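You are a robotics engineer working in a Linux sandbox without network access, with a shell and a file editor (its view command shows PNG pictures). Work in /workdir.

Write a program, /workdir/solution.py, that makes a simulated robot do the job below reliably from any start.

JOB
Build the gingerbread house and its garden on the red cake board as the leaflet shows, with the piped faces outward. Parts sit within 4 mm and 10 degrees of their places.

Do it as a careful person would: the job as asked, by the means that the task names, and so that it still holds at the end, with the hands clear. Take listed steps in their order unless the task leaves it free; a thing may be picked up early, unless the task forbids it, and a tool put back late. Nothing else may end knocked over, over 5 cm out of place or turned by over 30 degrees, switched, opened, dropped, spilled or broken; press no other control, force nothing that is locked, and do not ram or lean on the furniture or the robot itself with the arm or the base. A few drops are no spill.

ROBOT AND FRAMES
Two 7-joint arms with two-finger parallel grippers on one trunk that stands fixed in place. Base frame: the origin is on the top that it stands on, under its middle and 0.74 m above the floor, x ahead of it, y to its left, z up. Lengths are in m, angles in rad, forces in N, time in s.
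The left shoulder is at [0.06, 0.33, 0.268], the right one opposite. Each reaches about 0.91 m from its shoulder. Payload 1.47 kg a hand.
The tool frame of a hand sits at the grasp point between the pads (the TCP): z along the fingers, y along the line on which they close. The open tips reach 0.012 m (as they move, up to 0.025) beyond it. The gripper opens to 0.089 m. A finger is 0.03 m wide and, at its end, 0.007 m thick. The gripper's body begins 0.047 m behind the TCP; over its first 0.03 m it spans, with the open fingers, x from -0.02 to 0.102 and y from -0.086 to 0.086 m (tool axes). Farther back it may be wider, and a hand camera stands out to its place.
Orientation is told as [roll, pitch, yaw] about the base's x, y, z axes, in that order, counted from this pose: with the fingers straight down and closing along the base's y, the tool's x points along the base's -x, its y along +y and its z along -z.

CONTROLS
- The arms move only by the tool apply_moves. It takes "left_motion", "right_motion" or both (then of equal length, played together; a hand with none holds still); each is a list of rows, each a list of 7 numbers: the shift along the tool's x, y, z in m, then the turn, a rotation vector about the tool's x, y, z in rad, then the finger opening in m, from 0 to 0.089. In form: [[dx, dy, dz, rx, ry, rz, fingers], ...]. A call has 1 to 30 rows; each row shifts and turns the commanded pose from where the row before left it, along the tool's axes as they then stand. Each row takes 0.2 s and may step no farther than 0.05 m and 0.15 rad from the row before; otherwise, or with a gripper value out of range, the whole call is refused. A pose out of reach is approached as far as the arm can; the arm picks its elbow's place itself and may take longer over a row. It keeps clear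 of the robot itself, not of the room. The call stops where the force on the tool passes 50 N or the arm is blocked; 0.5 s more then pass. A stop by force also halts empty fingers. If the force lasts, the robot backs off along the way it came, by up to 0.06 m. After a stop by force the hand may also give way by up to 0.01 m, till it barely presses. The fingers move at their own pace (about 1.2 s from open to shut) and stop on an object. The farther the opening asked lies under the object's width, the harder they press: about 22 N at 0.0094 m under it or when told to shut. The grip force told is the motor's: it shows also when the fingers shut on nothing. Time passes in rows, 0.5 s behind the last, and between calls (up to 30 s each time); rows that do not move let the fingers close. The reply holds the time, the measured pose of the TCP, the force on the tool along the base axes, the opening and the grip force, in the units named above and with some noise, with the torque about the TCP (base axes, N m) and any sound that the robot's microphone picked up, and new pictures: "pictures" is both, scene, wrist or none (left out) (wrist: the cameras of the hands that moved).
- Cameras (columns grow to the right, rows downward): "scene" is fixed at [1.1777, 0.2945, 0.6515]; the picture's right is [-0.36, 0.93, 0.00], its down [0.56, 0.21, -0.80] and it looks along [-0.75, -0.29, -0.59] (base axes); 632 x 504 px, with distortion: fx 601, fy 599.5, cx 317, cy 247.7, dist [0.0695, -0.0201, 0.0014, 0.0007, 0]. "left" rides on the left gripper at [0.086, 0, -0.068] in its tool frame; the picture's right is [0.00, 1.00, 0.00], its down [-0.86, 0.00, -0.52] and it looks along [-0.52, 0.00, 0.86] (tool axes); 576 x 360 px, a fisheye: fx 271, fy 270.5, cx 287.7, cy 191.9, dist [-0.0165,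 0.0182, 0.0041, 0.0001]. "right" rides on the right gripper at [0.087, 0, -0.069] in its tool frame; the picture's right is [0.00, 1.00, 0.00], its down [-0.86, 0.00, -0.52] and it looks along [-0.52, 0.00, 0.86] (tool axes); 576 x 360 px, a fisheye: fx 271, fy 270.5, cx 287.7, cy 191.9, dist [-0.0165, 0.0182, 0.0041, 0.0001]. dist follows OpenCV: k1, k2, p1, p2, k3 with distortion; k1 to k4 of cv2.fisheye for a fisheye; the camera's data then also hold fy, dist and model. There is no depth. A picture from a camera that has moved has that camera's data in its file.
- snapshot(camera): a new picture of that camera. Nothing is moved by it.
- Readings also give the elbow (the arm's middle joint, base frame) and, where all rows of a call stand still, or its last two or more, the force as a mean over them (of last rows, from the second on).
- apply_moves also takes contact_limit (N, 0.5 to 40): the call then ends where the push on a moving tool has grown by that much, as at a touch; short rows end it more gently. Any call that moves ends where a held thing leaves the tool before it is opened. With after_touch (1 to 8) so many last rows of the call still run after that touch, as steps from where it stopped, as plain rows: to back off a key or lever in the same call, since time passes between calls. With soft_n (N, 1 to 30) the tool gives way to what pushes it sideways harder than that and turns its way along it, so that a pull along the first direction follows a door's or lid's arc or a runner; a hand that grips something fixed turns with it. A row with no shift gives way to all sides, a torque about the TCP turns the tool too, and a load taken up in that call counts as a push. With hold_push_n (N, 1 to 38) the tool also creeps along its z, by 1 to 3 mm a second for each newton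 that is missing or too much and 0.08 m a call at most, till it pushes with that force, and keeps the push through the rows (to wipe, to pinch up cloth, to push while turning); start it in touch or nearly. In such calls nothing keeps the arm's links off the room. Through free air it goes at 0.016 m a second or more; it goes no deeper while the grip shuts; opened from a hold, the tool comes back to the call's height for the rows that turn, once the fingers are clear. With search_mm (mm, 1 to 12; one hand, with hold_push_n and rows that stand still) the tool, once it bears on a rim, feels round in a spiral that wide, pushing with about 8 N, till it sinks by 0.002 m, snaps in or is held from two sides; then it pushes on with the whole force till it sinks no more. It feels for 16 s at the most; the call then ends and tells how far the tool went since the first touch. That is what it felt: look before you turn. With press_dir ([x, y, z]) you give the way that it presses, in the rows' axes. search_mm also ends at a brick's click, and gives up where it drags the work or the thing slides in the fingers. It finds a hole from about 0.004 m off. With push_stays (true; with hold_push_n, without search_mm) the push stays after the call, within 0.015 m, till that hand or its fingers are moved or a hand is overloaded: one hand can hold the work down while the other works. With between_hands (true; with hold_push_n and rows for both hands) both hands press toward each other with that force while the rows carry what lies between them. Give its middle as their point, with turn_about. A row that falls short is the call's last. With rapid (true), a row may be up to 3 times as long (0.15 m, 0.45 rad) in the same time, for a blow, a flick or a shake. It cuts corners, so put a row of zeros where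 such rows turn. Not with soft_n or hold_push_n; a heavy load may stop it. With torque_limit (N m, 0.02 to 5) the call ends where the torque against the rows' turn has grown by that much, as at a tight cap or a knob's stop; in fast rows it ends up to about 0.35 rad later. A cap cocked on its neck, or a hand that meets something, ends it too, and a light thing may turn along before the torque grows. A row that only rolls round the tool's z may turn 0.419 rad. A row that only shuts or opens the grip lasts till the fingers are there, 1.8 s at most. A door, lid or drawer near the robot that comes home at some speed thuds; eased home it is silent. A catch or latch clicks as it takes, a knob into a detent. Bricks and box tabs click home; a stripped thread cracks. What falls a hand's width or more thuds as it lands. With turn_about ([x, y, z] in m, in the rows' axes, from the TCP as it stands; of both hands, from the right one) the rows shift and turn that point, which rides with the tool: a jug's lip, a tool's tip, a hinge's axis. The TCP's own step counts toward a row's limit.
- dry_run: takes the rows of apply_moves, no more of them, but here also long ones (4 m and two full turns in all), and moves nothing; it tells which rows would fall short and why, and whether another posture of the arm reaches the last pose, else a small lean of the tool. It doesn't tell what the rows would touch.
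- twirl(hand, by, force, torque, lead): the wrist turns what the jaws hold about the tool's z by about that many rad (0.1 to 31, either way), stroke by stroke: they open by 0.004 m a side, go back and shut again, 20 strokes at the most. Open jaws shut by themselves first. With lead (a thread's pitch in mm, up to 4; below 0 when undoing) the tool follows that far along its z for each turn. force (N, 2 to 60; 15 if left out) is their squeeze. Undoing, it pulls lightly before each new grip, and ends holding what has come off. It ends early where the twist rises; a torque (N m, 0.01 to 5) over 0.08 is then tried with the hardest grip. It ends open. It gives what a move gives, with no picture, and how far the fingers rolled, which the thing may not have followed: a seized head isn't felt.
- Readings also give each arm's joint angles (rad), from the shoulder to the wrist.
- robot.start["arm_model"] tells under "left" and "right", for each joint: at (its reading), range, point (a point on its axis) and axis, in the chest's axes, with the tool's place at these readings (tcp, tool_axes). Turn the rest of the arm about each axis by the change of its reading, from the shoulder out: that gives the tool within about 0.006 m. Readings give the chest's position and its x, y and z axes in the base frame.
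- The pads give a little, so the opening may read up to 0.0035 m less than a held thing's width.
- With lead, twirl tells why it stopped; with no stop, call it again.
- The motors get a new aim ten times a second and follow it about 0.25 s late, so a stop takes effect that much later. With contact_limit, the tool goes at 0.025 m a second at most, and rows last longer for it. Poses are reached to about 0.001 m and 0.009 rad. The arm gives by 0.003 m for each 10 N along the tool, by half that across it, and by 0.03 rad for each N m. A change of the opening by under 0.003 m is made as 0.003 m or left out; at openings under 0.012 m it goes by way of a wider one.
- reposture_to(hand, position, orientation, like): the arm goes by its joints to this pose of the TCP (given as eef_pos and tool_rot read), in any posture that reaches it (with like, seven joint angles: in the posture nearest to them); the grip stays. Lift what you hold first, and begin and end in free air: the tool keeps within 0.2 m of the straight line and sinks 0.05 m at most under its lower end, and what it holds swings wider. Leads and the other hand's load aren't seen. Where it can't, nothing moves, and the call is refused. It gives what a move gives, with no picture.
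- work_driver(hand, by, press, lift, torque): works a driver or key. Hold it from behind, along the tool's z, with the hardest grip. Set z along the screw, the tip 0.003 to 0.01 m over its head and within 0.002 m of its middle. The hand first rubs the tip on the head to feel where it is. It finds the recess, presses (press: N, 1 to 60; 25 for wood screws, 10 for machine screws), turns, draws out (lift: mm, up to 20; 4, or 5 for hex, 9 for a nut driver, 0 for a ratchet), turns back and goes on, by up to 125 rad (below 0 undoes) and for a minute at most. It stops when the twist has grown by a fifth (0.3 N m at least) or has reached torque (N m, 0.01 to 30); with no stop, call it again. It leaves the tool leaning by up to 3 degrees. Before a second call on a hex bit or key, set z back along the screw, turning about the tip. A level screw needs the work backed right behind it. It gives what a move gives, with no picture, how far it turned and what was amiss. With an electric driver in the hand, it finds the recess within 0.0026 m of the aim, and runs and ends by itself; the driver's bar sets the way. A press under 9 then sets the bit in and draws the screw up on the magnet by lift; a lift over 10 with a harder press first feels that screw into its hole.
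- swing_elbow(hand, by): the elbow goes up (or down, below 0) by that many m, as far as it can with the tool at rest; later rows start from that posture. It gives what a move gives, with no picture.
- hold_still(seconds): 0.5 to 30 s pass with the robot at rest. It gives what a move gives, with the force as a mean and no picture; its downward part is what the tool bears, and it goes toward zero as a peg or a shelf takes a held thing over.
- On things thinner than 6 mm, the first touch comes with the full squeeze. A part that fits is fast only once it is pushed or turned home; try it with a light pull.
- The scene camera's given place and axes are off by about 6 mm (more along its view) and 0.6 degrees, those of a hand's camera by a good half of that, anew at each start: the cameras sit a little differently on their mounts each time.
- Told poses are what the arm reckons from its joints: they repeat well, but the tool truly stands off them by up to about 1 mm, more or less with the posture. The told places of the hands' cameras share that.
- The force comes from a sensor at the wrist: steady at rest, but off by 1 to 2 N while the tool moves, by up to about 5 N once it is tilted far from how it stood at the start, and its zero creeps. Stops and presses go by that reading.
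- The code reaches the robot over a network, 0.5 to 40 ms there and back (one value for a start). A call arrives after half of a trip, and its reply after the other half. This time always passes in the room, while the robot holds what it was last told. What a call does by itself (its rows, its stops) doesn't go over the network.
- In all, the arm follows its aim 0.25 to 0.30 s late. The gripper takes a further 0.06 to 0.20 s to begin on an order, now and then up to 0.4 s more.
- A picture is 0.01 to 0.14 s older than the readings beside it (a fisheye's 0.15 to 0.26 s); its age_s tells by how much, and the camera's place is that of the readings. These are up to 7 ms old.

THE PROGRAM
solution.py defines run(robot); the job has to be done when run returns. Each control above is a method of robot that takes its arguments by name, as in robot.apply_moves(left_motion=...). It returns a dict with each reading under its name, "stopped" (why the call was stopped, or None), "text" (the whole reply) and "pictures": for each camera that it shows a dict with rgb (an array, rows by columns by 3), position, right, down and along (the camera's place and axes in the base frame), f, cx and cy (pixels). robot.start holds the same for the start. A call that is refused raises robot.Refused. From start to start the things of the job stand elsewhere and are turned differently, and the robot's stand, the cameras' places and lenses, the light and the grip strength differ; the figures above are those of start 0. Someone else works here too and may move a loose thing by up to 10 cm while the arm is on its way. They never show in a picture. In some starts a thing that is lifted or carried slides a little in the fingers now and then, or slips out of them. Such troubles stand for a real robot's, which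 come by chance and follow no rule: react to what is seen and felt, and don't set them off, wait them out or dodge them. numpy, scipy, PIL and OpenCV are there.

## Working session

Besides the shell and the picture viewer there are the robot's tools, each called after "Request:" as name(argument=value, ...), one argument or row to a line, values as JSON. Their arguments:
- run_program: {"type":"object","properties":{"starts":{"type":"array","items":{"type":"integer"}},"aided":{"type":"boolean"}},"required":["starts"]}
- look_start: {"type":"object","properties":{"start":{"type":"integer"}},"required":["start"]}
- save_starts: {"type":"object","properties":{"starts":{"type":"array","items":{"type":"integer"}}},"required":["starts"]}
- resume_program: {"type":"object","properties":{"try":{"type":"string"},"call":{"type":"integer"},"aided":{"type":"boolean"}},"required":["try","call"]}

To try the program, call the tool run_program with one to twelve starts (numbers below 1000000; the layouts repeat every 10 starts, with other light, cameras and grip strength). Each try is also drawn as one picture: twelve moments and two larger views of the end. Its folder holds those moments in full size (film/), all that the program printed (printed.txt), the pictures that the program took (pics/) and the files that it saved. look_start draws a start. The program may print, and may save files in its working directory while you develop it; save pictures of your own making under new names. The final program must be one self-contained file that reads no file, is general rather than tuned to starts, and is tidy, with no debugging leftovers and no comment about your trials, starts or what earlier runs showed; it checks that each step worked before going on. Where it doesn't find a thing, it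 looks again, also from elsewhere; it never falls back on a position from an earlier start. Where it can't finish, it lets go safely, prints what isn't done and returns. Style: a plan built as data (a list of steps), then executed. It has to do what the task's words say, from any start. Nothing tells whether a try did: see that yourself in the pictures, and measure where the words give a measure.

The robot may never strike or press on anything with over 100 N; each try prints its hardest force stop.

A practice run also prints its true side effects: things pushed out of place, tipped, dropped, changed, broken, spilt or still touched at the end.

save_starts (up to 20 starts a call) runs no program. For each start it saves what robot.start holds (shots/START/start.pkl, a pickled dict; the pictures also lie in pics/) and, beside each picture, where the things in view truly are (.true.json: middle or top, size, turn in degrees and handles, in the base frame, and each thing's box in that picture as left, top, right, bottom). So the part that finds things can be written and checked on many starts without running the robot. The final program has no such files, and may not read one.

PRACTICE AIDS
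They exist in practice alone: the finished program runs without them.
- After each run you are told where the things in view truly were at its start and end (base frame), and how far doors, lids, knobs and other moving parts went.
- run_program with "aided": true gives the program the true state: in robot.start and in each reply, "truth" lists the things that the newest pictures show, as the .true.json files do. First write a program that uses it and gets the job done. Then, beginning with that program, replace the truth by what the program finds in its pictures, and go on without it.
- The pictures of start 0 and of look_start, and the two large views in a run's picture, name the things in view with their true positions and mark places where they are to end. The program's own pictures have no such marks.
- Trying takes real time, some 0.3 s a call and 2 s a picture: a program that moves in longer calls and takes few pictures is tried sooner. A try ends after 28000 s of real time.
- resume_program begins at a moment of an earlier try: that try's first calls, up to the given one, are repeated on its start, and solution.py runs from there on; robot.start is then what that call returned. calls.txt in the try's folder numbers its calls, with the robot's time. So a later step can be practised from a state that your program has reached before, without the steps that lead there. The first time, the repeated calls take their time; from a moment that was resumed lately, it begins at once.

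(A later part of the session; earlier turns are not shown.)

```bash
cd /workdir && cat src/d_arms.py src/e_plan.py src/z_debug.py
```

```text
# ---------------------------------------------------------------- the hands

UPPER_ARM, FOREARM, WRIST_OFFSET = 0.298, 0.351, 0.076
ARM_RADIUS = 56  # mm
WIDEST = 89  # the fingers' opening in mm
LIMB = Shape("black", [lathed([(45, -80), (90, -35), (90, 370), (45, 415)])], spacing=100)


def fingertip(opening):
    """How far the tips reach beyond the tool point, in mm."""
    return np.sqrt(55 ** 2 - (opening / 2 - 9) ** 2) - 30


@lru_cache(maxsize=None)
def hand_shape(opening):
    half, tip = opening / 2, fingertip(opening)
    finger = [box((-15.5, 15.5), (half, half + 7), (tip - 40, tip)),
              np.vstack([box((-9, 9), (half + 6, half + 7), (tip - 1,)),
                         box((-9, 9), (half + 6, half + 13), (tip - 48, tip - 8))]),
              np.vstack([box((-14, 14), (half + 3, half + 17), (tip - 42,)),
                         box((-14, 14), (half + 3, min(half + 50, 86)), (tip - 80, tip - 62))])]
    body = [np.vstack([box((-22, 22), (-54, 54), (-46,)), box((-38, 38), (-54, 54), (-150,))]),
            np.vstack([box((72, 105), (-14, 14), (-62, -95)), box((30, 35), (-14, 14), (-110, -130))]),
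            lathed([(48, -150), (48, -290)])]
    return Shape("black", finger + [piece * (1, -1, 1) for piece in finger] + body, spacing=6)


def downward(heading, lean=0.0):
    """The tool pointing down with its camera toward the heading, the fingers leaning that way."""
    return turn("z", heading) @ turn("x", 180) @ turn("y", lean)


def at_least(height, tool):
    """The pose, lifted to that height if it is lower."""
    return pose(position=(0, 0, max(0, height - tool[2, 3]))) @ tool


def between(start, end, share):
    return pose((start @ twist(np.r_[0, 0, 0, rotvec(inv(start) @ end) * share]))[:3, :3],
                start[:3, 3] + share * (end[:3, 3] - start[:3, 3]))


def apart(a, b):
    """The distance (mm) and the angle (degrees) between two poses."""
    return np.array([norm(a[:3, 3] - b[:3, 3]) / MM, norm(rotvec(inv(a) @ b)) / DEG])


def in_steps(poses, mm, degrees):
    """The poses after the first, with as many between them as keep each step that short."""
    steps = []
    for start, end in zip(poses, poses[1:]):
        count = max(1, int(np.ceil((apart(start, end) / (mm, degrees)).max())))
        steps += [between(start, end, (k + 1) / count) for k in range(count)]
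    return steps


def still_ahead(steps, tool, skip=1):
    """The steps that follow the one nearest to the tool; at least the last."""
    return steps[np.argmin([apart(tool, step).sum() for step in steps]) + skip:] or steps[-1:]


class Hitch(Exception):
    """A step did not go as planned."""


class Link:
    """The robot, with its newest readings."""

    def __init__(self, robot):
        self.robot, self.readings = robot, dict(robot.start)

    def call(self, control, **arguments):
        try:
            reply = getattr(self.robot, control)(**arguments)
        except self.robot.Refused as refusal:
            raise Hitch(f"{control} was refused: {refusal}") from refusal
        self.readings.update(reply)
        return reply


class Aim:
    """The commanded pose, from which rows count. It is never told, so it is filtered out of the readings."""
    SCATTER = np.diag([(0.3 * MM) ** 2] * 3 + [(0.3 * DEG) ** 2] * 3)

    def __init__(self, reading):
        self.pose, self.doubt = reading, 2 * self.SCATTER

    def advance(self, end):
        lever = np.eye(6)
        lever[:3, 3:] = np.cross(np.eye(3), end[:3, 3] - self.pose[:3, 3]).T
        self.pose, self.doubt = end, lever @ self.doubt @ lever.T + self.SCATTER / 100

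    def correct(self, reading):
        gain = self.doubt @ inv(self.doubt + self.SCATTER)
        miss = np.r_[reading[:3, 3] - self.pose[:3, 3], rotvec(reading @ inv(self.pose))]
        self.pose = about(self.pose[:3, 3], twist(gain @ miss)) @ self.pose
        self.doubt = self.doubt - gain @ self.doubt


class Arm:
    def __init__(self, link, side):
        self.link, self.side, self.camera = link, side, Camera()
        model = link.readings["arm_model"][side]
        self.shoulder = np.add(link.readings["chest position"], model["point"][0])
        self.sense = np.sign(model["axis"][0][2])
        self.aim = Aim(self.told)
        self.error = np.eye(4)  # takes the told pose to the one that the camera sees
        self.opening = min(self.width, WIDEST)
        self.load, self.hold = None, np.eye(4)  # the part in the fingers and its pose in the tool's frame
        self.origin = None  # where the tool stood when it took the part

    def reading(self, name):
        return np.array(self.link.readings[f"{self.side}_{name}"])

    @property
    def told(self):
        return pose(Rotation.from_euler("xyz", self.reading("tool_rot")).as_matrix(),
                    self.reading("eef_pos")) @ downward(180)

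    @property
    def tool(self):
        return self.error @ self.told

    @property
    def width(self):
        return float(self.reading("width")) / MM

    @property
    def hand(self):
        return Body(hand_shape(round(self.width)), self.tool)

    @property
    def limbs(self):
        """Generous hulls round the upper arm and the forearm."""
        elbow = self.reading("elbow")
        return [Body(LIMB, pointing(elbow, joint)) for joint in self.skeleton(self.told)[[0, 2]]]

    def bearing(self, tool):
        x, y, _ = tool[:3, 3] - self.shoulder
        return np.arctan2(y, x)

    def wrist(self, tool):
        """The tool's tilt from straight down (a rotation vector) and its roll from the middle of its range."""
        axis = np.cross((0, 0, -1), tool[:3, 2])
        tilt = unit(axis) * np.arctan2(norm(axis), -tool[2, 2])
        level = twist(np.r_[0, 0, 0, -tilt]) @ tool
        return np.r_[tilt, (np.arctan2(level[1, 0], level[0, 0]) - self.bearing(tool) + np.pi) % (2 * np.pi) - np.pi]

    def sweep(self, *stops):
        """Poses round the shoulder through the stops, turning the wrist the way its range allows."""
        wrists = [self.wrist(stop) for stop in stops]
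        roll = -self.sense * self.reading("joint angles")[6]
        wrists[0][3] += 2 * np.pi * round((roll - wrists[0][3]) / (2 * np.pi))
        poses = [stops[0]]
        for start, end, first, last in zip(stops, stops[1:], wrists, wrists[1:]):
            swing = (self.bearing(end) - self.bearing(start)) / DEG
            unswung = about(self.shoulder, turn("z", -swing)) @ end
            for share in np.linspace(0, 1, 2 + int(max(norm(last - first) / 0.8, abs(swing) / 30)))[1:]:
                place = about(self.shoulder, turn("z", share * swing)) @ between(start, unswung, share)
                wrist = first + share * (last - first)
                heading = (self.bearing(place) + wrist[3]) / DEG
                poses.append(twist(np.r_[place[:3, 3], wrist[:3]]) @ downward(heading))
        return poses

    def skeleton(self, tool):
        """Shoulder, elbow, wrist, flange and tool point, with the elbow straight above the line to the wrist."""
        flange = tool @ shift(z=-247)
        wrist = moved(flange, WRIST_OFFSET * unit(moved(inv(flange), self.shoulder) * (1, 1, 0)))
        reach = wrist - self.shoulder
        along = (UPPER_ARM ** 2 - FOREARM ** 2 + reach @ reach) / (2 * norm(reach))
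        upward = np.sqrt(max(0, UPPER_ARM ** 2 - along ** 2)) * unit(np.cross(reach, np.cross((0, 0, 1), reach)))
        return np.array([self.shoulder, self.shoulder + along * unit(reach) + upward, wrist, flange[:3, 3], tool[:3, 3]])

    def outline(self, tool):
        """Points along the forearm and the hand."""
        joints = self.skeleton(tool)
        return np.vstack([along_segment(a, b, 0.03) for a, b in zip(joints[1:], joints[2:])])

    def stoop(self, tool):
        """How far the upper arm leans toward the hand, in radians."""
        _, elbow, wrist, _, _ = self.skeleton(tool) - self.shoulder
        return np.arctan2(elbow[:2] @ unit(wrist[:2]), elbow[2])

    def strain(self, tool):
        """How awkward a pose is: 0 when easy, 1 near the end of the reach or of the wrist's range,
        where the elbow begins to stand out behind the robot, or the camera to meet the other shoulder."""
        reach = norm(self.skeleton(tool)[2] - self.shoulder)
        outward = tool[:2, 2] @ unit((tool[:3, 3] - self.shoulder)[:2])
        leeway = norm((moved(tool, (0.1, 0, -0.07)) - self.shoulder * (1, -1, 1))[:2])
        excess = [(reach - 0.55) / 0.07, (-0.1 - self.stoop(tool)) / 0.2, (0.22 - leeway) / 0.1,
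                  (abs(self.wrist(tool)[3]) - 2.2) / 0.7, (outward - 0.5) / 0.4]
        return (np.maximum(excess, 0) ** 2).sum()

    def rows(self, poses):
        return [[*map(float, np.r_[step[:3, 3], rotvec(step)]), self.opening * MM]
                for step in (inv(a) @ b for a, b in zip([self.aim.pose] + poses, poses))]

    def reaches(self, poses):
        reply = self.link.call("dry_run", **{f"{self.side}_motion": self.rows(poses)})
        return "fall short" not in reply["text"]

    def follow(self, poses, mm=25, degrees=8, **options):
        """Moves through the poses in rows of at most that size. Tells whether it got to the end."""
        steps = in_steps([self.aim.pose] + [inv(self.error) @ p for p in poses], mm, degrees)
        for _ in range(len(steps) // 30 + 3):
            batch = steps[:30]
            stop = self.link.call("apply_moves", **{f"{self.side}_motion": self.rows(batch)}, **options)["stopped"]
            if self.load:
                self.load.pose = self.tool @ self.hold
            if not stop and (apart(self.told, batch[-1]) < 6).all():
                self.aim.advance(batch[-1])
                self.aim.correct(self.told)
                steps = steps[30:]
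            else:
                self.aim = Aim(self.told)
                grip_twitched = "left the tool" in (stop or "") and (not self.load or self.grips())
                if not grip_twitched:
                    break
                steps = in_steps([self.told] + still_ahead(steps, self.told), mm, degrees)
            if not steps:
                return True
        return False

    def feel(self, poses, mm=5, force=3.0):
        """Moves slowly and stops at a touch."""
        return self.follow(poses, mm, 4, contact_limit=force)

    def pause(self, **options):
        return self.link.call("apply_moves", **{f"{self.side}_motion": self.rows([self.aim.pose])}, **options)

    def set_fingers(self, *openings):
        for opening in (*openings, openings[-1]):
            self.opening = float(np.clip(opening, 0, WIDEST))
            self.pause()

    def grips(self):
        """Whether the fingers bear on something. A light grip drowns in the noise now and then, so it is read anew."""
        for _ in range(8):
            if self.reading("grip_force") > 0.35:
                return self.width > 3.5
            self.pause()
        return False

    def grasp(self, width, squeeze):
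        """Closes on something that wide; anew if the grip is slack, for the fingers never stop quite alike."""
        self.set_fingers(width - squeeze)
        for _ in range(4):
            if self.reading("grip_force") < 1.5:
                self.set_fingers(width + 12, width - squeeze)

    def pinch(self, width, squeeze, force):
        """Closes on something brittle. Fingers that meet a thing well short of their goal squeeze with full force,
        so they close a little farther each time, and the hand moves over where only one of them bears."""
        self.set_fingers(width + 6)
        unloaded = self.reading("contact_force")
        for opening in (width + 1.2, width + 0.2, *np.linspace(width - squeeze, width - 0.9, 20)):
            self.set_fingers(opening)
            push = (self.reading("contact_force") - unloaded) @ self.told[:3, 1]
            if opening < width and abs(push) < 0.8 and self.reading("grip_force") > force:
                return
            self.set_fingers(width + 6)
            if abs(push) > 0.4:
                self.follow([self.error @ self.aim.pose @ shift(y=np.clip(push / 2, -1, 1))])

    def raise_elbow(self):
        """Keeps the elbow above the line to the hand, where it is clear of the room."""
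        sag = self.skeleton(self.told)[1, 2] - self.reading("elbow")[2]
        if sag > 0.012 and abs(self.reading("joint angles")[2]) > 0.3:
            self.link.call("swing_elbow", hand=self.side, by=float(sag))
            self.aim = Aim(self.told)

    def unwind(self):
        """Takes the twist out of the upper arm. The hand needs free air around it."""
        like = self.reading("joint angles")
        if abs(like[2]) > 0.3:
            like[:3] = self.sense * self.bearing(self.told), self.stoop(self.told) - 0.18, 0
            like[[4, 6]] = 0, -self.sense * self.wrist(self.told)[3]
            self.link.call("reposture_to", hand=self.side, position=self.reading("eef_pos").tolist(),
                           orientation=self.reading("tool_rot").tolist(), like=like.tolist())
            self.aim = Aim(self.told)


# ---------------------------------------------------------------- the plan

@dataclass(eq=False)
class Grip:
    tool: np.ndarray  # in the part's frame
    width: float
    cost: float


def grip(tips, heading, width, lean=0.0, cost=0.0):
    """A grip from above with the fingertips at that point of the part."""
    return Grip(shift(*tips) @ downward(heading, lean) @ shift(z=-fingertip(width)), width, cost + abs(lean) / 100)


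def by_faces(height, cost=0.0):
    return [grip((0, 0, height + abs(lean) / 6), heading, 2 * HALF_THICK, lean, cost)
            for heading in (0, 180) for lean in (0, -15, 15)]


def by_edges(height, width):
    return [grip((0, 0, height), heading, width, lean) for heading in (-90, 90) for lean in (0, -15, 15)]


@dataclass(eq=False)
class Kind:
    """A kind of part: how to hold it, which turns leave it looking the same and how it may rest."""
    name: str
    grips: list
    squeeze: float  # mm by which the fingers are told to close under the part's width
    symmetries: tuple = (np.eye(4),)
    tilts: tuple = (0, 90, -90)
    pinch: float = None  # the light grip in N for a brittle part


EITHER_WAY = (np.eye(4), turn("z", 180))
ANY_WAY = tuple(turn("z", a) for a in range(0, 360, 45))
DROP_GRIPS = [grip((ahead, 0, 7.5 + lean / 5), 0, 19.5, lean, cost)
              for ahead, lean, cost in ((0, 0, 0), (7, 15, 0), (8, 30, 0), (0, 15, 0.4), (0, 30, 0.6))]
KINDS = {
    GABLE: Kind("gable", by_faces(66), 4.5),
    SIDE: Kind("side panel", by_faces(28), 4.5),
    DOOR: Kind("door", [grip((0, -12.5, 13), -90, 30, -8), grip((0, -12.5, 13), 90, 30, 8)], 5),
    ROOF: Kind("roof panel", by_faces(38), 4.5, (np.eye(4), shift(z=66) @ turn("y", 180))),
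    WAFER: Kind("wafer roll", [grip((0, 0, 5.5), 0, 18)], 0.75, EITHER_WAY, (0,), pinch=0.8),
    FORKED_TREE: Kind("forked tree", by_faces(38), 0.05, EITHER_WAY, pinch=1.4),
    POINTED_TREE: Kind("pointed tree", by_faces(67.5), 0.05, EITHER_WAY, pinch=1.4),
    FENCE: Kind("fence", by_edges(11, 60) + by_faces(12, 0.5), 4, EITHER_WAY),
    YELLOW_DROP: Kind("yellow drop", DROP_GRIPS, 3, ANY_WAY, (0, 90)),
    PURPLE_DROP: Kind("purple drop", DROP_GRIPS, 3, ANY_WAY, (0, 90)),
}


@dataclass(eq=False)
class Step:
    """Sets a part of this shape at a place on the board. The entry leads there, in the place's frame:
    the part is measured in the fingers at its first pose and let go at its last."""
    name: str
    shape: Shape
    place: np.ndarray
    entry: tuple = (shift(z=20), shift(z=0.2))
    grips: list = None  # where the usual ones won't do


def on_board(x, y, heading=0, z=0):
    return shift(x, y, BOARD_TOP + z) @ turn("z", heading)


def on_hooks(side):
    return on_board(side * 57.3, MIDDLE, side * 90, 54.9) @ turn("x", ROOF_PITCH - 90) @ shift(y=-HALF_THICK)


ASKEW = (shift(z=70) @ turn("z", 30), shift(z=17) @ turn("z", 30), shift(z=15), shift(z=0.2))
FROM_FRONT = (shift(0, -10, 22), shift(0, -0.2, 18), shift(0, -0.2, 0.2))
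ONTO_SLOPE = (shift(0, -12, 8), shift(0, -0.8, 3), shift(0, -0.8, 0.5))
# The finger under the second roof panel has to pass over the first one's upper edge.
OVER_RIDGE = tuple(offset @ turn("x", 12) for offset in ONTO_SLOPE[:2] + (shift(0, -0.8, 1.8),))
CROSSWISE = (shift(z=72), shift(z=0.2))
SIDES = (("left", -1), ("right", 1))

PLAN = [
    Step("front gable", GABLE, on_board(0, 0)),
    Step("back gable", GABLE, on_board(0, 2 * MIDDLE, 180)),
    *[Step(f"{name} side panel", SIDE, on_board(side * 46.5, MIDDLE, side * 90), ASKEW) for name, side in SIDES],
    Step("door", DOOR, on_board(0, -8), FROM_FRONT),
    Step("right roof panel", ROOF, on_hooks(1), ONTO_SLOPE),
    Step("left roof panel", ROOF, on_hooks(-1), OVER_RIDGE, by_faces(52)),
    Step("wafer roll on the ridge", WAFER, on_board(0, MIDDLE, 90, 95), (shift(z=15), shift(z=0.6))),
    *[Step(f"{name} forked tree", FORKED_TREE, on_board(side * 100, MIDDLE)) for name, side in SIDES],
    *[Step(f"{name} pointed tree", POINTED_TREE, on_board(side * 100, MIDDLE, 90), CROSSWISE) for name, side in SIDES],
    *[Step(f"{name} fence", FENCE, on_board(side * 90, -85)) for name, side in SIDES],
    Step("back left drop", YELLOW_DROP, on_board(-27, -48.2)),
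    Step("back right drop", PURPLE_DROP, on_board(27, -48.2)),
    Step("front left drop", PURPLE_DROP, on_board(-27, -88.2)),
    Step("front right drop", YELLOW_DROP, on_board(27, -88.2)),
]
TRIES = 5  # for each step

# Where each hand waits and watches the board, and from where it measures the board first (board frame).
LOOKOUTS = {"right": shift(-190, -195, 150) @ downward(-128, -22), "left": shift(250, 50, 170) @ downward(5, -22)}
ASIDE = {"right": shift(-20, -880, 200) @ downward(-120), "left": shift(560, 370, 280) @ downward(50)}  # base frame
SEARCH_SPOTS = [(0, -60, 0), (0, 110, 0), (-230, -60, 0), (230, -60, 0), (-230, 90, 0), (230, 90, 0)]
SURVEYS = {"right": [(-60, -70, -110), (60, 20, -20), (-30, 80, 90), (-150, 0, 150)],
           "left": [(130, 20, 10), (60, -80, -70), (-80, -50, -150), (-60, 70, -220)]}




# ======== DEBUG
import pickle, time, traceback
np.set_printoptions(precision=2, suppress=True, linewidth=200)
_LOG = []; _S = {'n': 0, 't': 0.0, 'b': None, 'f': None, 'k': 0}
def _p(*a):
    print(f"[{_S['n']:3d} {_S['t']:6.1f}]", *a, file=_S['f'], flush=True)
def _six(M): return np.r_[M[:3, 3] / MM, rotvec(M) / DEG].round(1)
def _name(b): return KINDS[b.shape].name if b.shape in KINDS else b.shape.colour
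_call = Link.call
def _call2(self, control, **a):
    try: r = _call(self, control, **a)
    except Hitch as e:
        _LOG.append((control, a, str(e))); _p('REFUSED', e); raise
    _LOG.append((control, a, r)); _S['n'] += 1; _S['t'] = r.get('time_s', _S['t'])
    if control == 'dry_run':
        if 'every row' not in r['text']: _p('   dry', r['text'][:300])
    elif not a.get('pictures'):
        for h in ('left', 'right'):
            if h + '_motion' in a or a.get('hand') == h:
                B = inv(_S['b'].board.pose)
                _p('     ', control[:5], h[0], len(a.get(h + '_motion', [])), 'c%g' % a['contact_limit'] if 'contact_limit' in a else '', (moved(B, r[h + '_eef_pos']) / MM).round(1), 'q', np.round(r[h + '_joint angles'], 1),
                   'F', (B[:3, :3] @ r[h + '_contact_force']).round(1), 'w', round(r[h + '_width'] / MM, 1), r[h + '_grip_force'], ('TOUCH ' + r['stopped'][11:17] if 'as much as was asked' in r['stopped'] else r['stopped']) if r['stopped'] else '', {k: v for k, v in r.items() if k not in self.robot.start and not any(x in k for x in ('truth', 'joints allow', 'mean force', 'stopped in'))} or '')
    return r
Link.call = _call2
_fit = fit
def fit(views, bodies, scene, unknowns, reaches, *a, **k):
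    t = time.process_time(); found = _S['found'] = _fit(views, bodies, scene, unknowns, reaches, *a, **k)
    if len(unknowns) == 1:
        if bodies[0].shape is not BOARD and unknowns[0].spread[1] < 2e-4: _p('   wide', np.r_[unknowns[0].total[:3] / MM, unknowns[0].total[3:] / DEG].round(1), '%.2f/%d' % agreement(found, bodies[0]))
        elif bodies[0].shape is BOARD and (agreement(found, bodies[1])[0] < .7 or norm(unknowns[0].total[:3]) > 1e-3): _p('   BOARD', unknowns[0].total / MM, agreement(found, bodies[1]))
    elif any(b.shape is BOARD for b in bodies):
        _p('   fit', round(time.process_time() - t, 1), 's', ' '.join(str(np.r_[u.total[:3] / MM, u.total[3:] / DEG].round(1)[:3 if u.views else 6]) for u in unknowns[:4]),
           '|', ' '.join(_name(b)[:5] + ':' + ','.join('%.2f/%d' % agreement([m for m in found if m.view is v], b) for v in views) for b in bodies[1:3]))
    return found
def _wrap(name, after):
    f = getattr(Builder, name)
    def g(self, *a, **k):
        _S['b'] = self
        if name == 'carry_out': _p('STEP', a[0].name)
        try: r = f(self, *a, **k)
        except Hitch as e:
            if not hasattr(e, 'told'): e.told = 1; _p('HITCH in', name, e); print('@', _S['n'], name)
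            raise
        if after: after(self, r, *a)
        return r
    setattr(Builder, name, g)
def _done(self, r, step, *a):
    if step in self.placed:
        part = self.placed[step]
        _p('PLACED', step.name)
_wrap('carry_out', _done)
_wrap('survey', lambda s, r: _p('SURVEY', _six(s.board.pose), [_six(c.mount) for c in (s.arms[0].camera, s.arms[1].camera, s.scene_camera)]))
_wrap('choose', lambda s, m, *a: m and _p('  move', m.arm.side, _six(m.pick), _six(m.goal)))
for _n in ('pick', 'put', 'park', 'put_back', 'set_down'): _wrap(_n, None)
def _off(self, step):
    part = self.placed[step]
    return min((_six(inv(self.board.pose @ step.place @ pose(position=part.shape.centre)) @ part.pose @ s @ pose(position=part.shape.centre)) for s in KINDS[part.shape].symmetries), key=norm)
_V = []
def _ins(s, f):
    _p('  INSPECT', ' '.join('%s:%.2f/%d/%.1f/%.0f' % (KINDS[k.shape].name[:3], a, n, norm(o[:3]), norm(o[3:])) for k, a, n, o in _V))
    for k, a, n, o in _V:
        if k not in s.placed: _p('AMISS', k.name, a, n, o); print('AMISS', _S['n'], k.name)
    _V.clear()
_wrap('inspect', _ins)
_wrap('find', lambda s, r, p: _p('  FOUND', _name(p), _six(inv(s.board.pose) @ p.pose)))
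_locate = locate
def locate(views, part, *a):
    t = time.process_time(); r = _locate(views, part, *a); _p('   locate', round(time.process_time() - t, 1), 's', r, _six(inv(_S['b'].board.pose) @ part.pose)); return r
_photo = Builder.photograph
def _photo2(self, *a, **k):
    views = _photo(self, *a, **k)
    _LOG[-1][1]['state'] = dict(board=self.board.pose, tray=self.tray.pose, poses=[p.pose for p in self.parts], loads=[self.parts.index(x.load) if x.load else None for x in self.arms],
                                mounts=[v.camera.mount for v in views], placed={s.name: self.parts.index(p) for s, p in self.placed.items()},
                                by=[f.name for f in traceback.extract_stack()[-6:-1]])
    return views
Builder.photograph = _photo2
_run = run
def run(robot):
    _S['f'] = open('log.txt', 'w'); t = time.time()
    try: _run(robot)
    except Exception:
        _p(traceback.format_exc()); print(traceback.format_exc()[-60:])
    finally:
        if type(robot).__name__ != 'Fake': pickle.dump((robot.start, _LOG), open('log.pkl', 'wb'))
        print('real', round(time.time() - t), 'cpu', round(time.process_time()))
```

```bash
cd /workdir && cat src/a_geometry.py src/b_kit.py
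```

```text
"""Builds the gingerbread house and its garden on the cake board, in the leaflet's order.

Every thing is modelled as convex pieces. The same models are fitted to the pictures to find
where things are, and checked against the hands to choose grasps and paths.
"""
from contextlib import suppress
from dataclasses import dataclass
from functools import lru_cache
from itertools import product

import cv2
import numpy as np
from scipy.ndimage import map_coordinates
from scipy.spatial import ConvexHull
from scipy.spatial.distance import cdist
from scipy.spatial.transform import Rotation

MM = 0.001
DEG = np.pi / 180
inv = np.linalg.inv
norm = np.linalg.norm


# ---------------------------------------------------------------- poses and solids

def pose(rotation=np.eye(3), position=(0, 0, 0)):
    matrix = np.eye(4)
    matrix[:3, :3] = rotation
    matrix[:3, 3] = position
    return matrix


def shift(x=0.0, y=0.0, z=0.0):
    """A translation, given in millimetres."""
    return pose(position=np.array([x, y, z]) * MM)


def turn(axis, degrees):
    return twist(np.r_[0, 0, 0, np.eye(3)["xyz".index(axis)] * degrees * DEG])


def twist(vector):
    """The pose with this translation and rotation vector."""
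    return pose(cv2.Rodrigues(np.array(vector[3:6], float))[0], vector[:3])


def rotvec(matrix):
    return Rotation.from_matrix(matrix[:3, :3]).as_rotvec()


def moved(matrix, points):
    return np.asarray(points) @ matrix[:3, :3].T + matrix[:3, 3]


def unit(vectors):
    return vectors / (norm(vectors, axis=-1, keepdims=True) + 1e-12)


def about(point, matrix):
    """The same motion, carried out about the given point."""
    return pose(position=point) @ matrix @ pose(position=-np.asarray(point))


def pointing(start, end):
    """A pose at the start with its z toward the end."""
    return twist(np.r_[start, np.pi * unit(unit(end - start) + (0, 0, 1))])


def box(xs, ys, zs):
    return np.array(list(product(xs, ys, zs)), float)


def along_segment(a, b, spacing):
    count = max(1, int(round(norm(b - a) / spacing)))
    return a + np.outer((np.arange(count) + 0.5) / count, b - a)


class Shape:
    """A solid of convex pieces (corner lists in mm), with lines of piping on it."""

    def __init__(self, colour, pieces, piping=(), spacing=3.0):
        self.colour = colour
        self.pieces = pieces = [np.array(piece, float) * MM for piece in pieces]
        self.corners = np.vstack(pieces)
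        self.low, self.high = self.corners.min(0), self.corners.max(0)
        self.centre = (self.low + self.high) / 2
        self.radius = norm(self.corners - self.centre, axis=1).max()
        self.middles = np.array([(p.min(0) + p.max(0)) / 2 for p in pieces])
        self.radii = np.array([norm(p - m, axis=1).max() for p, m in zip(pieces, self.middles)])
        faces, edges = [], []
        for piece in pieces:
            hull = ConvexHull(piece)
            faces.append(np.unique(hull.equations.round(7), axis=0))
            for face, neighbours in enumerate(hull.neighbors):
                for corner, other in enumerate(neighbours):
                    normals = hull.equations[[face, other], :3]
                    if other > face and normals[0] @ normals[1] < 0.9999:
                        a, b = piece[np.delete(hull.simplices[face], corner)]
                        edges += [(p, unit(b - a), *normals) for p in along_segment(a, b, spacing * MM)]
        most = max(map(len, faces))
        self.planes = np.array([np.resize(planes, (most, 4)) for planes in faces])
        self.edges = np.array(edges)  # point, tangent and the two faces' normals
        self.points = np.vstack([self.corners, self.edges[:, 0]])
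        strokes = [(a, b) for line in piping for a, b in zip(line[:-1] * MM, line[1:] * MM)]
        self.piping = np.array([(p, unit(b - a)) for a, b in strokes
                                for p in along_segment(a, b, 4 * MM)]).reshape(-1, 2, 3)

    def cast(self, origin, rays):
        """How far each unit ray goes until it meets the solid."""
        depth = np.full(len(rays), np.inf)
        offsets = self.middles - origin
        ray, piece = np.nonzero((offsets ** 2).sum(1) - (rays @ offsets.T) ** 2 < self.radii ** 2)
        slope = np.einsum("pkj,pj->pk", self.planes[piece, :, :3], rays[ray]) + 1e-15
        reach = -(self.planes @ np.r_[origin, 1])[piece] / slope
        enter = np.where(slope < 0, reach, -np.inf).max(1)
        hit = (enter > 0) & (enter < np.where(slope > 0, reach, np.inf).min(1))
        np.minimum.at(depth, ray[hit], enter[hit])
        return depth

    def distance(self, points, limit):
        """Each point's distance from the solid (negative inside), up to the limit."""
        result = np.full(len(points), limit)
        near = np.nonzero(((points > self.low - limit) & (points < self.high + limit)).all(1))[0]
        point, piece = np.nonzero(norm(points[near, None] - self.middles, axis=2) < self.radii + limit)
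        planes = self.planes[piece]
        height = np.einsum("pkj,pj->pk", planes[..., :3], points[near[point]]) + planes[..., 3]
        np.minimum.at(result, near[point], height.max(1))
        return result


@dataclass(eq=False)
class Body:
    """A shape at a pose in the base frame."""
    shape: Shape
    pose: np.ndarray

    @property
    def centre(self):
        return moved(self.pose, self.shape.centre)

    @property
    def points(self):
        return moved(self.pose, self.shape.points)


def gap(body, others, limit=0.01):
    """The least distance between a body and the others, up to the limit."""
    least = limit
    for other in others:
        if norm(body.centre - other.centre) < body.shape.radius + other.shape.radius + limit:
            relative = inv(other.pose) @ body.pose
            least = min(least, other.shape.distance(moved(relative, body.shape.points), limit).min(),
                        body.shape.distance(moved(inv(relative), other.shape.points), limit).min())
    return least


def cast(bodies, origin, rays):
    """The index of the body that each ray meets first (-1 for none), and how far off."""
    depth, index = np.full(len(rays), np.inf), np.full(len(rays), -1)
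    for number, body in enumerate(bodies):
        offset = body.centre - origin
        near = np.nonzero(offset @ offset - (rays @ offset) ** 2 < body.shape.radius ** 2)[0]
        if len(near):
            reach = body.shape.cast(moved(inv(body.pose), origin), rays[near] @ body.pose[:3, :3])
            closer = reach < depth[near]
            depth[near[closer]], index[near[closer]] = reach[closer], number
    return index, depth


# ---------------------------------------------------------------- the kit (millimetres)
# Board frame: origin on the table under the board's middle, x along it, y toward its back.
# Part frame: origin in the middle of the foot, x along a biscuit, its piped face toward -y.

TRAY_TOP, BOARD_TOP, HALF_THICK, ROOF_PITCH = 10, 22, 3.5, 35
MIDDLE = 42.4  # y of the house's middle; its front gable stands at y = 0


def mirrored(points):
    return [(-x, z) for x, z in points]


def pair(points):
    return [points, mirrored(points)]


def symmetric(half):
    return half + mirrored(half)[::-1]


def arc(z, radius, start, stop):
    return [(radius * np.cos(a), z + radius * np.sin(a)) for a in np.arange(start, stop + 1, 30) * DEG]


def window(left, right, low, high):
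    return [(left, low), (right, low), (right, high), (left, high), (left, low)]


def biscuit(colour, outlines, lines, piped_faces=(-1,)):
    pieces = [[(x, y, z) for x, z in outline for y in (-HALF_THICK, HALF_THICK)] for outline in outlines]
    piping = [np.array([(x, face * (HALF_THICK + 0.4), z) for x, z in line])
              for line in lines for face in piped_faces]
    return Shape(colour, pieces, piping)


def lathed(profile):
    return [(r * np.cos(a), r * np.sin(a), z) for r, z in profile for a in np.arange(0, 360, 20) * DEG]


def bead(x, y, length, heading=0, floor=BOARD_TOP):
    section = symmetric([(3, 0), (3, 5.5), (1.2, 8)])
    corners = [(end, across, z) for across, z in section for end in (-length / 2, length / 2)]
    return moved(turn("z", heading), corners) + (x, y, floor)


def slot(x, y, length, heading=0, floor=BOARD_TOP):
    dx, dy, _ = moved(turn("z", heading), (0, 6.9, 0))
    return [bead(x + side * dx, y + side * dy, length, heading, floor) for side in (-1, 1)]


def ring(x, y):
    section = [(13.7 + 3 * np.cos(a), 0, 2.4 + 3 * np.sin(a)) for a in np.arange(-45, 226, 45) * DEG]
    return [np.vstack([moved(turn("z", a + step), section) for step in (0, 22.5)]) + (x, y, BOARD_TOP)
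            for a in np.arange(0, 360, 22.5)]


def icing_guides():
    pieces = [bead(0, 6.9, 80), bead(0, -15, 24), *slot(0, 2 * MIDDLE, 64)]
    for side in (-1, 1):
        pieces += [bead(side * 31.2, -6.9, 17.6), *slot(side * 46.5, MIDDLE, 48, 90), *slot(side * 90, -85, 48),
                   *slot(side * 82, MIDDLE, 16), *slot(side * 118, MIDDLE, 16),
                   *ring(side * 27, -48.2), *ring(side * 27, -88.2)]
        stops = [(53.4, 0), (53.4, 2 * MIDDLE), (18.4, -10), (68.6, MIDDLE), (131.4, MIDDLE),
                 (56.6, -85), (123.4, -85)]
        pieces += [bead(side * x, y, 10, 90) for x, y in stops]
    return Shape("white", pieces, spacing=5)


def tree(outlines):
    chevrons = [[(7, 20), (14.5, 15), (22, 17)], [(7, 34), (12, 29), (17, 31)], [(7, 48.5), (9.7, 44), (12, 46)]]
    return biscuit("green", outlines, [line for chevron in chevrons for line in pair(chevron)], (-1, 1))


GABLE = biscuit("ginger",
                [symmetric([(50, 0), (50, 60), (0, 95)]),
                 *pair([(50, 43), (60.2, 44.6), (57.3, 54.9), (50, 60)]),
                 *pair([(60.2, 44.6), (68.4, 57), (61.9, 61.4), (57.3, 54.9)])],
                [arc(66, 10, 0, 360), *pair(window(25, 41, 20, 40))])
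SIDE = biscuit("ginger", [window(-38, 38, 0, 52)],
               pair(window(8, 28, 16, 38)) + pair([(18, 18), (18, 36)]) + pair([(10, 27), (26, 27)]))
ROOF = biscuit("ginger", [window(-57.5, 57.5, 0, 66)],
               [[(-50 + 6.25 * k, z + sign * 9 * (k % 2 == 0)) for k in range(17)]
                for z in (15, 33, 51) for sign in (-1, 1)])
DOOR = biscuit("chocolate", [[(-15, 0), (15, 0)] + arc(31, 15, 0, 180)],
               [[(11, 8)] + arc(31, 11, 0, 180) + [(-11, 8)]])
POSTS = (-21.9, -7.3, 7.3, 21.9)
FENCE = biscuit("ginger", [window(-30, 30, 0, 26.5)] + [[(x - 7.3, 26.5), (x + 7.3, 26.5), (x, 33.5)] for x in POSTS],
                [[(-27, 19), (27, 19)]] + [[(x, 11), (x, 28)] for x in POSTS], (-1, 1))
FORKED_TREE = tree([window(-4, 4, 0, 40), *pair([(4, 0), (28, 0), (28, 8), (8.8, 66), (5.5, 66), (4, 63)])])
POINTED_TREE = tree([symmetric([(4, 40.5), (4, 76.8), (1.5, 84)]),
                     *pair([(5.5, 0), (28, 0), (28, 8), (4, 76.8), (4, 3)])])
WAFER = Shape("wafer", [[(z, x, y + 9) for x, y, z in lathed([(9, -55), (9, 55)])]], spacing=5)
YELLOW_DROP, PURPLE_DROP = (Shape(colour, [lathed([(10, 0), (9.7, 14), (6, 21.5)])])
                            for colour in ("yellow", "purple"))
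BOARD = Shape("red", [box((-140, 140), (-110, 110), (TRAY_TOP, BOARD_TOP))], spacing=8)
GUIDES = icing_guides()
TRAY = Shape("teal", [box((-386, 386), (-186, 149), (0, TRAY_TOP))], spacing=25)
TABLE = Shape("grey", [box((-480, 520), (-290, 300), (-30, 0))], spacing=100)
LEAFLET_TOP = (300, 290)  # y and z of its upper edge
LEAFLET = Shape("grey", [[(x, y, z) for x in (-280, 300) for y, z in ((165, 0), (400, 0), (400, 290), LEAFLET_TOP)]],
                spacing=30)

# How the kit is packed on its tray: shape, x, y and the length of its rack.
PACKING = [(DOOR, -340, 40, 22), (WAFER, 0, -165, 0),
           (PURPLE_DROP, -250, -155, 0), (YELLOW_DROP, -190, -155, 0),
           (PURPLE_DROP, 190, -155, 0), (YELLOW_DROP, 250, -155, 0)]
PACKING += [(shape, side * x, y, rack) for side in (-1, 1) for shape, x, y, rack in (
    (GABLE, 235, 105, 80), (ROOF, 235, 40, 80), (SIDE, 205, -25, 54),
    (FORKED_TREE, 305, -25, 42), (POINTED_TREE, 295, -90, 42), (FENCE, 200, -90, 42))]
RACKS = Shape("teal", [piece for _, x, y, rack in PACKING if rack for piece in slot(x, y, rack, floor=TRAY_TOP)],
              spacing=10)
```

```bash
cd /workdir && cat src/c_vision.py; cat dev/pt2.py; cat dev/sub.py; cat lg lr build.sh
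```

```text
# ---------------------------------------------------------------- seeing

# Hue in degrees and how far a thing's hue may lie from it.
HUES = {"red": (-4, 14), "ginger": (22, 12), "wafer": (42, 14), "yellow": (45, 12),
        "green": (115, 40), "teal": (187, 35)}
EDGE_LOSS = 0.35  # pixels by which the blur eats into an outline
COARSEST = 2.2 * MM  # piping is lost where a pixel covers more of a face than this


def ramp(value, zero, one):
    return np.clip((value - zero) / (one - zero), 0, 1)


def likeness(rgb, colour):
    """How much each pixel looks like the colour, from 0 to 1."""
    red, green, blue = np.moveaxis(rgb, -1, 0)
    a, b, value = red - (green + blue) / 2, (green - blue) * 0.866, np.maximum(np.maximum(red, green), blue)
    saturation = np.hypot(a, b) / (value + 15)
    if colour == "white":
        return ramp(saturation, 0.5, 0.12) * ramp(value, 35, 65)
    if colour == "chocolate":
        return ramp(value, 110, 70) * ramp(a / (value + 15), 0, 0.15)
    if colour == "purple":
        return ramp((blue - green) / (value + 15), 0.06, 0.2)
    hue, spread = HUES[colour]
    off = np.abs((np.arctan2(b, a) / DEG - hue + 180) % 360 - 180)
    return ramp(off, 1.4 * spread, 0.5 * spread) * ramp(saturation, 0.18, 0.38)


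class Camera:
    """What is learnt about a camera: how it sits on its mount."""

    def __init__(self):
        self.mount = np.eye(4)


class View:
    """One picture, with the robot's bodies as they stood when it was taken, for they hide things."""

    def __init__(self, picture, camera, robot):
        self.lens, self.camera, self.robot = picture, camera, robot
        u, _, vt = np.linalg.svd(np.array([picture["right"], picture["down"], picture["along"]]).T)
        self.told = pose(u @ vt, picture["position"])
        self.raw = np.asarray(picture["rgb"], np.float32)
        self.size = np.array(self.raw.shape[1::-1])
        self.focal = np.array([picture["f"], picture.get("fy", picture["f"])])
        self.middle = np.array([picture["cx"], picture["cy"]])
        self.fisheye = picture.get("model") == "fisheye"

    @property
    def pose(self):
        return self.told @ self.camera.mount

    def distort(self, ideal):
        k = self.lens.get("dist", np.zeros(5))
        r2 = (ideal ** 2).sum(-1, keepdims=True)
        if self.fisheye:
            return ideal * (1 + r2 * (k[0] + r2 * (k[1] + r2 * (k[2] + r2 * k[3]))))
        r2, skew = np.minimum(r2, 2), np.array([k[3], k[2]])
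        return ideal * (1 + r2 * (k[0] + r2 * (k[1] + r2 * k[4])) + 2 * (ideal @ skew)[..., None]) + r2 * skew

    def project(self, points):
        local = moved(inv(self.pose), points)
        if self.fisheye:
            aside = norm(local[..., :2], axis=-1, keepdims=True) + 1e-12
            ideal = local[..., :2] / aside * np.arctan2(aside, local[..., 2:])
        else:
            ideal = local[..., :2] / np.maximum(local[..., 2:], 1e-3)
        return self.distort(ideal) * self.focal + self.middle

    def rays(self, pixels):
        seen = (pixels - self.middle) / self.focal
        ideal = seen
        for _ in range(5):
            ideal = ideal + seen - self.distort(ideal)
        aside = norm(ideal, axis=-1, keepdims=True) + 1e-12
        ahead = aside / np.tan(aside) if self.fisheye else np.ones_like(aside)
        return unit(np.concatenate([ideal, ahead], -1)) @ self.pose[:3, :3].T

    def inside(self, pixels, margin=3):
        framed = ((pixels > margin) & (pixels < self.size - 1 - margin)).all(-1)
        return framed & (norm((pixels - self.middle) / self.focal, axis=-1) < 1.05)

    def cast(self, bodies, pixels):
        return cast(bodies + self.robot, self.pose[:3, 3], self.rays(pixels))

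    def colours(self, pixels):
        spots = [pixels[..., 1], pixels[..., 0]]
        return np.stack([map_coordinates(self.raw[..., c], spots, order=1, mode="nearest") for c in range(3)], -1)

    def on_level(self, pixels, height):
        origin, rays = self.pose[:3, 3], self.rays(pixels)
        return origin + rays * (height - origin[2]) / np.minimum(rays[..., 2:], -1e-3)


class Marks:
    """The points of a body's outline and piping that a view should show."""

    def __init__(self, view, body, scene):
        self.view, self.body = view, body
        shape, eye = body.shape, moved(inv(body.pose), view.pose[:3, 3])
        facing = np.einsum("nj,nfj->nf", unit(eye - shape.edges[:, 0]), shape.edges[:, 2:])
        outline = shape.edges[facing[:, 0] * facing[:, 1] < 0, :2]
        sight = eye - shape.piping[:, 0]
        squareness = unit(sight)[:, 1] * np.sign(shape.piping[:, 0, 1])
        piping = shape.piping[squareness > np.maximum(0.25, norm(sight, axis=1) / view.focal[0] / COARSEST)]
        self.lines = np.concatenate([outline, piping])
        self.piped = np.arange(len(self.lines)) >= len(outline)
        self.keep(view.inside(self.in_picture()[0]))
        pixels, normals = self.in_picture()
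        bodies = [body] + [other for other in scene if other is not body]
        (ahead, depth_ahead), (behind, depth_behind) = (view.cast(bodies, pixels + s * normals) for s in (1, -1))
        self.lines[ahead == 0, 1] *= -1  # the normals now point out of the body
        beyond = np.where(ahead == 0, behind, ahead)
        unlike = np.array([{other.shape.colour, shape.colour} not in ({shape.colour}, {"ginger", "wafer"})
                           for other in bodies + view.robot] + [True])
        distance = norm(self.lines[:, 0] - eye, axis=1)
        free = np.where(ahead == 0, depth_behind, depth_ahead) > distance * (1 - 4 / view.focal[0])
        edge = ((ahead == 0) != (behind == 0)) & unlike[beyond] & free
        self.keep(np.where(self.piped, (ahead == 0) & (behind == 0), edge))

    def keep(self, chosen):
        self.lines, self.piped = self.lines[chosen], self.piped[chosen]

    @property
    def points(self):
        return moved(self.body.pose, self.lines[:, 0])

    def in_picture(self):
        pixels = self.view.project(self.points)
        along = self.view.project(moved(self.body.pose, self.lines[:, 0] + 1e-4 * self.lines[:, 1])) - pixels
        return pixels, unit(along)[:, ::-1] * (1, -1)

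    def search(self, reach):
        """Looks across each mark, so many pixels either way, for its edge or line of icing."""
        pixels, self.normals = self.in_picture()
        steps = np.arange(-2 * reach - 6, 2 * reach + 7) / 2
        spots = pixels[:, None] + steps[:, None] * self.normals[:, None]
        along = 0.6 * self.normals[:, None, ::-1] * (1, -1)
        rgb = (self.view.colours(spots + along) + self.view.colours(spots - along)) / 2

        def at(profile, offset):
            return profile[:, 6 + offset:profile.shape[1] - 6 + offset]

        like, pale = likeness(rgb, self.body.shape.colour), rgb.min(-1)
        if self.body.shape is WAFER:  # its lit side may be burnt out to white
            like = np.maximum(like, ramp(rgb[..., 0], 215, 245))
        leaving = (np.max([at(like, k) for k in (-2, -4, -6)], axis=0) - (at(like, 3) + at(like, 6)) / 2).clip(0)
        change = norm(at(rgb, 1) - at(rgb, -1) + at(rgb, 2) - at(rgb, -2), axis=-1)
        ridge = (at(pale, 0) - np.maximum(at(pale, -5), at(pale, 5))) / (at(pale, 0) + 10)
        strength = np.where(self.piped[:, None], ramp(ridge, 0.02, 0.25), leaving)
        peak = np.where(self.piped[:, None], at(pale, -1) + at(pale, 0) + at(pale, 1), change)
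        crest = (peak[:, 1:-1] >= peak[:, :-2]) & (peak[:, 1:-1] > peak[:, 2:])
        offsets = steps[7:-7]
        strength = strength[:, 1:-1] * crest
        best = np.argmax(strength * np.sqrt(peak[:, 1:-1]) * np.exp(-(offsets / reach) ** 2), axis=1)
        rows = np.arange(len(best))
        before, top, after = (peak[rows, best + k] for k in range(3))
        offset = offsets[best] + ((after - before) / (4 * np.abs(2 * top - before - after) + 1e-6)).clip(-0.3, 0.3)
        self.found = pixels + (offset + EDGE_LOSS * ~self.piped)[:, None] * self.normals
        self.strength = ramp(strength[rows, best], 0.15, 0.6)

    def misses(self):
        """How far each mark lies from what was found, in pixels."""
        return ((self.view.project(self.points) - self.found) * self.normals).sum(1)

    def slopes(self):
        """How the misses grow as the marks move in the room."""
        pixels = self.view.project(self.points[:, None] + 1e-5 * np.eye(4, 3))
        return np.einsum("nkj,nj->nk", pixels[:, :3] - pixels[:, 3:], self.normals) / 1e-5


class Unknown:
    """A small rigid motion to be fitted: of bodies, of views, of both together, or of a camera on its mount.

    The spreads (mm along and degrees about the frame's axes) tell how large it may well be."""

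    def __init__(self, frame, mm, degrees, bodies=(), views=(), camera=None):
        self.frame, self.bodies, self.views, self.camera = frame, bodies, views, camera
        self.spread = np.r_[np.ones(3) * mm * MM, np.ones(3) * degrees * DEG] + 1e-9
        self.total = np.zeros(6)

    def columns(self, marks, slopes):
        sign = (marks.body in self.bodies) - (marks.view in self.views or marks.view.camera is self.camera)
        if not sign:
            return np.zeros((len(slopes), 6))
        frame = marks.view.pose if self.camera else self.frame
        local = slopes @ frame[:3, :3]
        return sign * np.hstack([local, np.cross(moved(inv(frame), marks.points), local)])

    def advance(self, step):
        self.total += step
        if self.camera:
            self.camera.mount = self.camera.mount @ twist(step)
            return
        motion = self.frame @ twist(step) @ inv(self.frame)
        self.frame = motion @ self.frame
        for body in self.bodies:
            body.pose = motion @ body.pose
        for view in self.views:
            view.told = motion @ view.told


def fit(views, bodies, scene, unknowns, reaches):
    """Adjusts the unknowns till the bodies' marks lie on the pictures' edges. Returns the marks."""
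    prior = np.concatenate([unknown.spread for unknown in unknowns]) ** -2.0
    for reach in reaches:
        found = [Marks(view, body, scene) for view in views for body in bodies]
        found = [marks for marks in found if len(marks.lines)]
        for marks in found:
            marks.search(reach)
        for tolerance in (reach, reach / 2, reach / 3, reach / 4):
            normal = np.diag(prior)
            pull = prior * np.concatenate([unknown.total for unknown in unknowns])
            for marks in found:
                misses, slopes = marks.misses(), marks.slopes()
                jacobian = np.hstack([unknown.columns(marks, slopes) for unknown in unknowns])
                weights = marks.strength / (1 + (misses / tolerance) ** 2)
                normal += jacobian.T @ (jacobian * weights[:, None])
                pull += jacobian.T @ (misses * weights)
            for unknown, step in zip(unknowns, -np.linalg.solve(normal, pull).reshape(-1, 6)):
                unknown.advance(step)
    return found


def agreement(found, body):
    """The share of a body's marks that the pictures bear out, and the number of its marks."""
    hits = [(marks.strength > 0.2) & (np.abs(marks.misses()) < 1.3) for marks in found if marks.body is body]
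    return (np.concatenate(hits).mean(), sum(map(len, hits))) if hits else (0.0, 0)


def board_guess(views, headings):
    """The board's rough pose: its pattern is sought in a map, as from above, of what looks red and what teal."""
    cell, half = 4, 200

    def grid(xs, ys):
        return np.stack(np.broadcast_arrays(xs, ys[:, None], BOARD_TOP + 2), -1) * MM

    table = grid(np.arange(-100, 1100, cell), np.arange(-700, 700, cell))
    redness = np.zeros(table.shape[:2], np.float32)
    for view in views:
        pixels = view.project(table)
        rgb = view.colours(pixels)
        redness += (likeness(rgb, "red") - likeness(rgb, "teal")) * view.inside(pixels)
    spots = grid(*[np.arange(-half, half + 1, cell)] * 2)
    outside = (np.abs(spots) - BOARD.high)[..., :2].max(-1)
    iced = GUIDES.distance(spots.reshape(-1, 3), 2 * MM).reshape(outside.shape) < MM
    pattern = (2 * (outside < 0) - (outside < 20 * MM) - 3 * iced).astype(np.float32)
    matches = []
    for heading in headings:
        turned = cv2.warpAffine(pattern, cv2.getRotationMatrix2D((half / cell,) * 2, -float(heading), 1), pattern.shape)
        _, score, _, (column, row) = cv2.minMaxLoc(cv2.matchTemplate(redness, turned, cv2.TM_CCORR))
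        matches.append((score, shift(*table[row, column, :2] / MM + half) @ turn("z", heading)))
    return max(matches, key=lambda match: match[0])[1]


def silhouette(view, body):
    mask = np.zeros(view.size[::-1], np.uint8)
    for piece in body.shape.pieces:
        corners = view.project(moved(body.pose, piece)).clip(-999, 1999) * 8
        cv2.fillConvexPoly(mask, cv2.convexHull(corners.astype(np.int32)), 1, shift=3)
    return mask


def stray_patches(view, part, others):
    """The largest patches of the part's colour, on the tray or near where it was, that no other thing accounts for."""
    mask = likeness(cv2.GaussianBlur(view.raw, (0, 0), 1), part.shape.colour) > 0.5
    pixels = np.argwhere(mask)[:, ::-1]
    expected = np.array([body.shape for body in others + view.robot] + [None])[view.cast(others, pixels)[0]]
    near = norm((view.on_level(pixels, 0) - part.centre)[:, :2], axis=1) < 0.2
    known = np.zeros(mask.shape, np.uint8)
    known[mask] = ~(np.isin(expected, [TRAY, RACKS, BOARD, GUIDES]) | near & (expected == TABLE))
    stray = (mask & (cv2.dilate(known, np.ones((5, 5))) == 0)).astype(np.uint8)
    stray = cv2.morphologyEx(cv2.morphologyEx(stray, cv2.MORPH_OPEN, np.ones((3, 3))), cv2.MORPH_CLOSE, np.ones((7, 7)))
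    count, labels, stats, _ = cv2.connectedComponentsWithStats(stray)
    return [labels == k for k in 1 + np.argsort(-stats[1:, cv2.CC_STAT_AREA])[:3] if stats[k, cv2.CC_STAT_AREA] > 30]


def settle(body, others):
    """Moves a body up or down till it rests on the others."""
    high = moved(shift(z=300), body.shape.points[::3] @ body.pose[:3, :3].T + body.pose[:3, 3])
    origin = body.centre + (0, 0, 100)
    _, depth = cast(others, origin, unit(high - origin))
    fall = min((depth - norm(high - origin, axis=1)).min(), high[:, 2].min())
    body.pose = shift(z=300 - fall / MM) @ body.pose


def resting_poses(view, patch, shape, tilts, others):
    """The few ways for a shape to rest that match the patch best."""
    middle, scored = np.argwhere(patch).mean(0)[::-1], []
    ground = [body for body in others if body.shape in (TABLE, TRAY, BOARD)]
    for tilt in tilts:
        body = Body(shape, turn("x", tilt))
        for _ in range(3):
            body.pose = pose(position=view.on_level(middle, body.centre[2]) - body.centre) @ body.pose
            settle(body, ground)
        for heading in range(0, 360, 15):
            guess = Body(shape, about(body.centre, turn("z", heading)) @ body.pose)
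            moments = cv2.moments(silhouette(view, guess))
            drawn = np.array([moments["m10"], moments["m01"]]) / max(moments["m00"], 1)
            guess.pose[:3, 3] += view.on_level(middle, body.centre[2]) - view.on_level(drawn, body.centre[2])
            mask = silhouette(view, guess) > 0
            scored.append((np.count_nonzero(mask & patch) / np.count_nonzero(mask | patch), guess.pose))
    return [guess for overlap, guess in sorted(scored, key=lambda item: -item[0])[:6] if overlap > 0.3]


def locate(views, part, tilts, scene):
    """Looks for a part where it was last, else anywhere about the tray, and puts it where the pictures
    bear it out best. Tells how well they do."""
    def trial(guess):
        part.pose = guess
        loose = Unknown(pose(position=part.centre), (5, 5, 1), (2, 2, 8), [part])
        share, count = agreement(fit(views, [part], scene, [loose], (10, 6, 3)), part)
        return (share - 0.4) * np.sqrt(count), share * (count > 15), part.pose

    results = [trial(part.pose)]
    if results[0][0] < 2:
        others = [body for body in scene if body is not part]
        guesses = [guess for view in views for patch in stray_patches(view, part, others)
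                   for guess in resting_poses(view, patch, part.shape, tilts, others)]
        results += map(trial, guesses)
    _, share, part.pose = max(results, key=lambda result: result[0])
    return share

from pt import *
from multiprocessing import Pool
V={'base':((.15,.15,.15),(.15,.15,.15),0,0),'a':((.5,.15,.3),(.15,1.5,.15),0,0),'b':((.5,.15,.3),(.15,1.5,.15),.5,.7),'c':((1,.15,1),(.15,3,.15),.5,.7),'d':((.15,.15,.15),(.15,1,.15),.3,.15)}
def one(i):
    out={}
    for k,(mm,dg,fm,fd) in V.items():
        b,arm,part,fork,tp,tf=case(D[i]); R=b.board.pose[:3,:3]; views=b.look()
        pads=arm.tool@shift(z=15); U=[Unknown(pads,mm,dg,[part])]+[Unknown(fork.pose,(fm,fm,0),(fd,0,.3),[fork])]*(fm>0)
        b.measure(views,U); out[k]=((tp-tf-part.centre+fork.centre)@R/MM)[:2]
    return out
with Pool(2) as p: O=p.map(one,range(len(D)))
bad=np.array([d[0]=='028_start70' for d in D]); L=np.array([10 in d[3][1]['state']['loads'] for d in D])
for k in V:
    E=np.array([o[k] for o in O])
    for nm,s in(('L',L&~bad),('R',~L)): print(k,nm,'mean',E[s].mean(0),'sd',E[s].std(0),'y range',E[s,1].min().round(1),E[s,1].max().round(1))
    print('   70:',E[bad,1])
def sub(f,a,b,n=1):
    import glob
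    f=glob.glob(f'/workdir/src/{f}_*.py')[0] if len(f)==1 else f
    s=open(f).read(); assert a in s,(f,a); open(f,'w').write(s.replace(a,b) if n==0 else s.replace(a,b,n))
def cut(f,a,b,new):
    """replaces from a up to (not including) b"""
    import glob
    f=glob.glob(f'/workdir/src/{f}_*.py')[0] if len(f)==1 else f
    s=open(f).read(); i=s.index(a); j=s.index(b,i+1) if b else len(s); open(f,'w').write(s[:i]+new+s[j:])
#!/bin/bash
# lg run from to
sed -n "/$2/,/${3:-HITCH}/p" /workdir/runs/$1/log.txt | sed 's/ q \[[^]]*\]//; s/  */ /g; s/apply //' | cut -c1-${W:-230}
#!/bin/bash
# lr run first last : log lines by call number
awk -v a=$2 -v b=$3 '{ if (match($0,/^\[ *[0-9]+/)) n=substr($0,2,RLENGTH-1)+0; if (n>=a && n<=b) print }' /workdir/runs/$1/log.txt | grep -v -E '^  |^$|Traceback' | sed "$([ -n "$Q" ] || echo 's/ q \[[^]]*\]//;') s/  */ /g; s/apply //; s/\[ /[/g; s/ \]/]/g; s/^\[\([0-9]*\) [0-9.]*\]/\1/; s/fit .* \(\[[^]]*\] |\)/fit \1/" | cut -c1-${W:-200}
#!/bin/bash
cd /workdir
if [ "$1" = final ]; then cat src/[a-y]_*.py > solution.py; else cat src/[a-z]_*.py > solution.py; fi
python -c "import solution" && wc -l solution.py; rm -rf __pycache__
```

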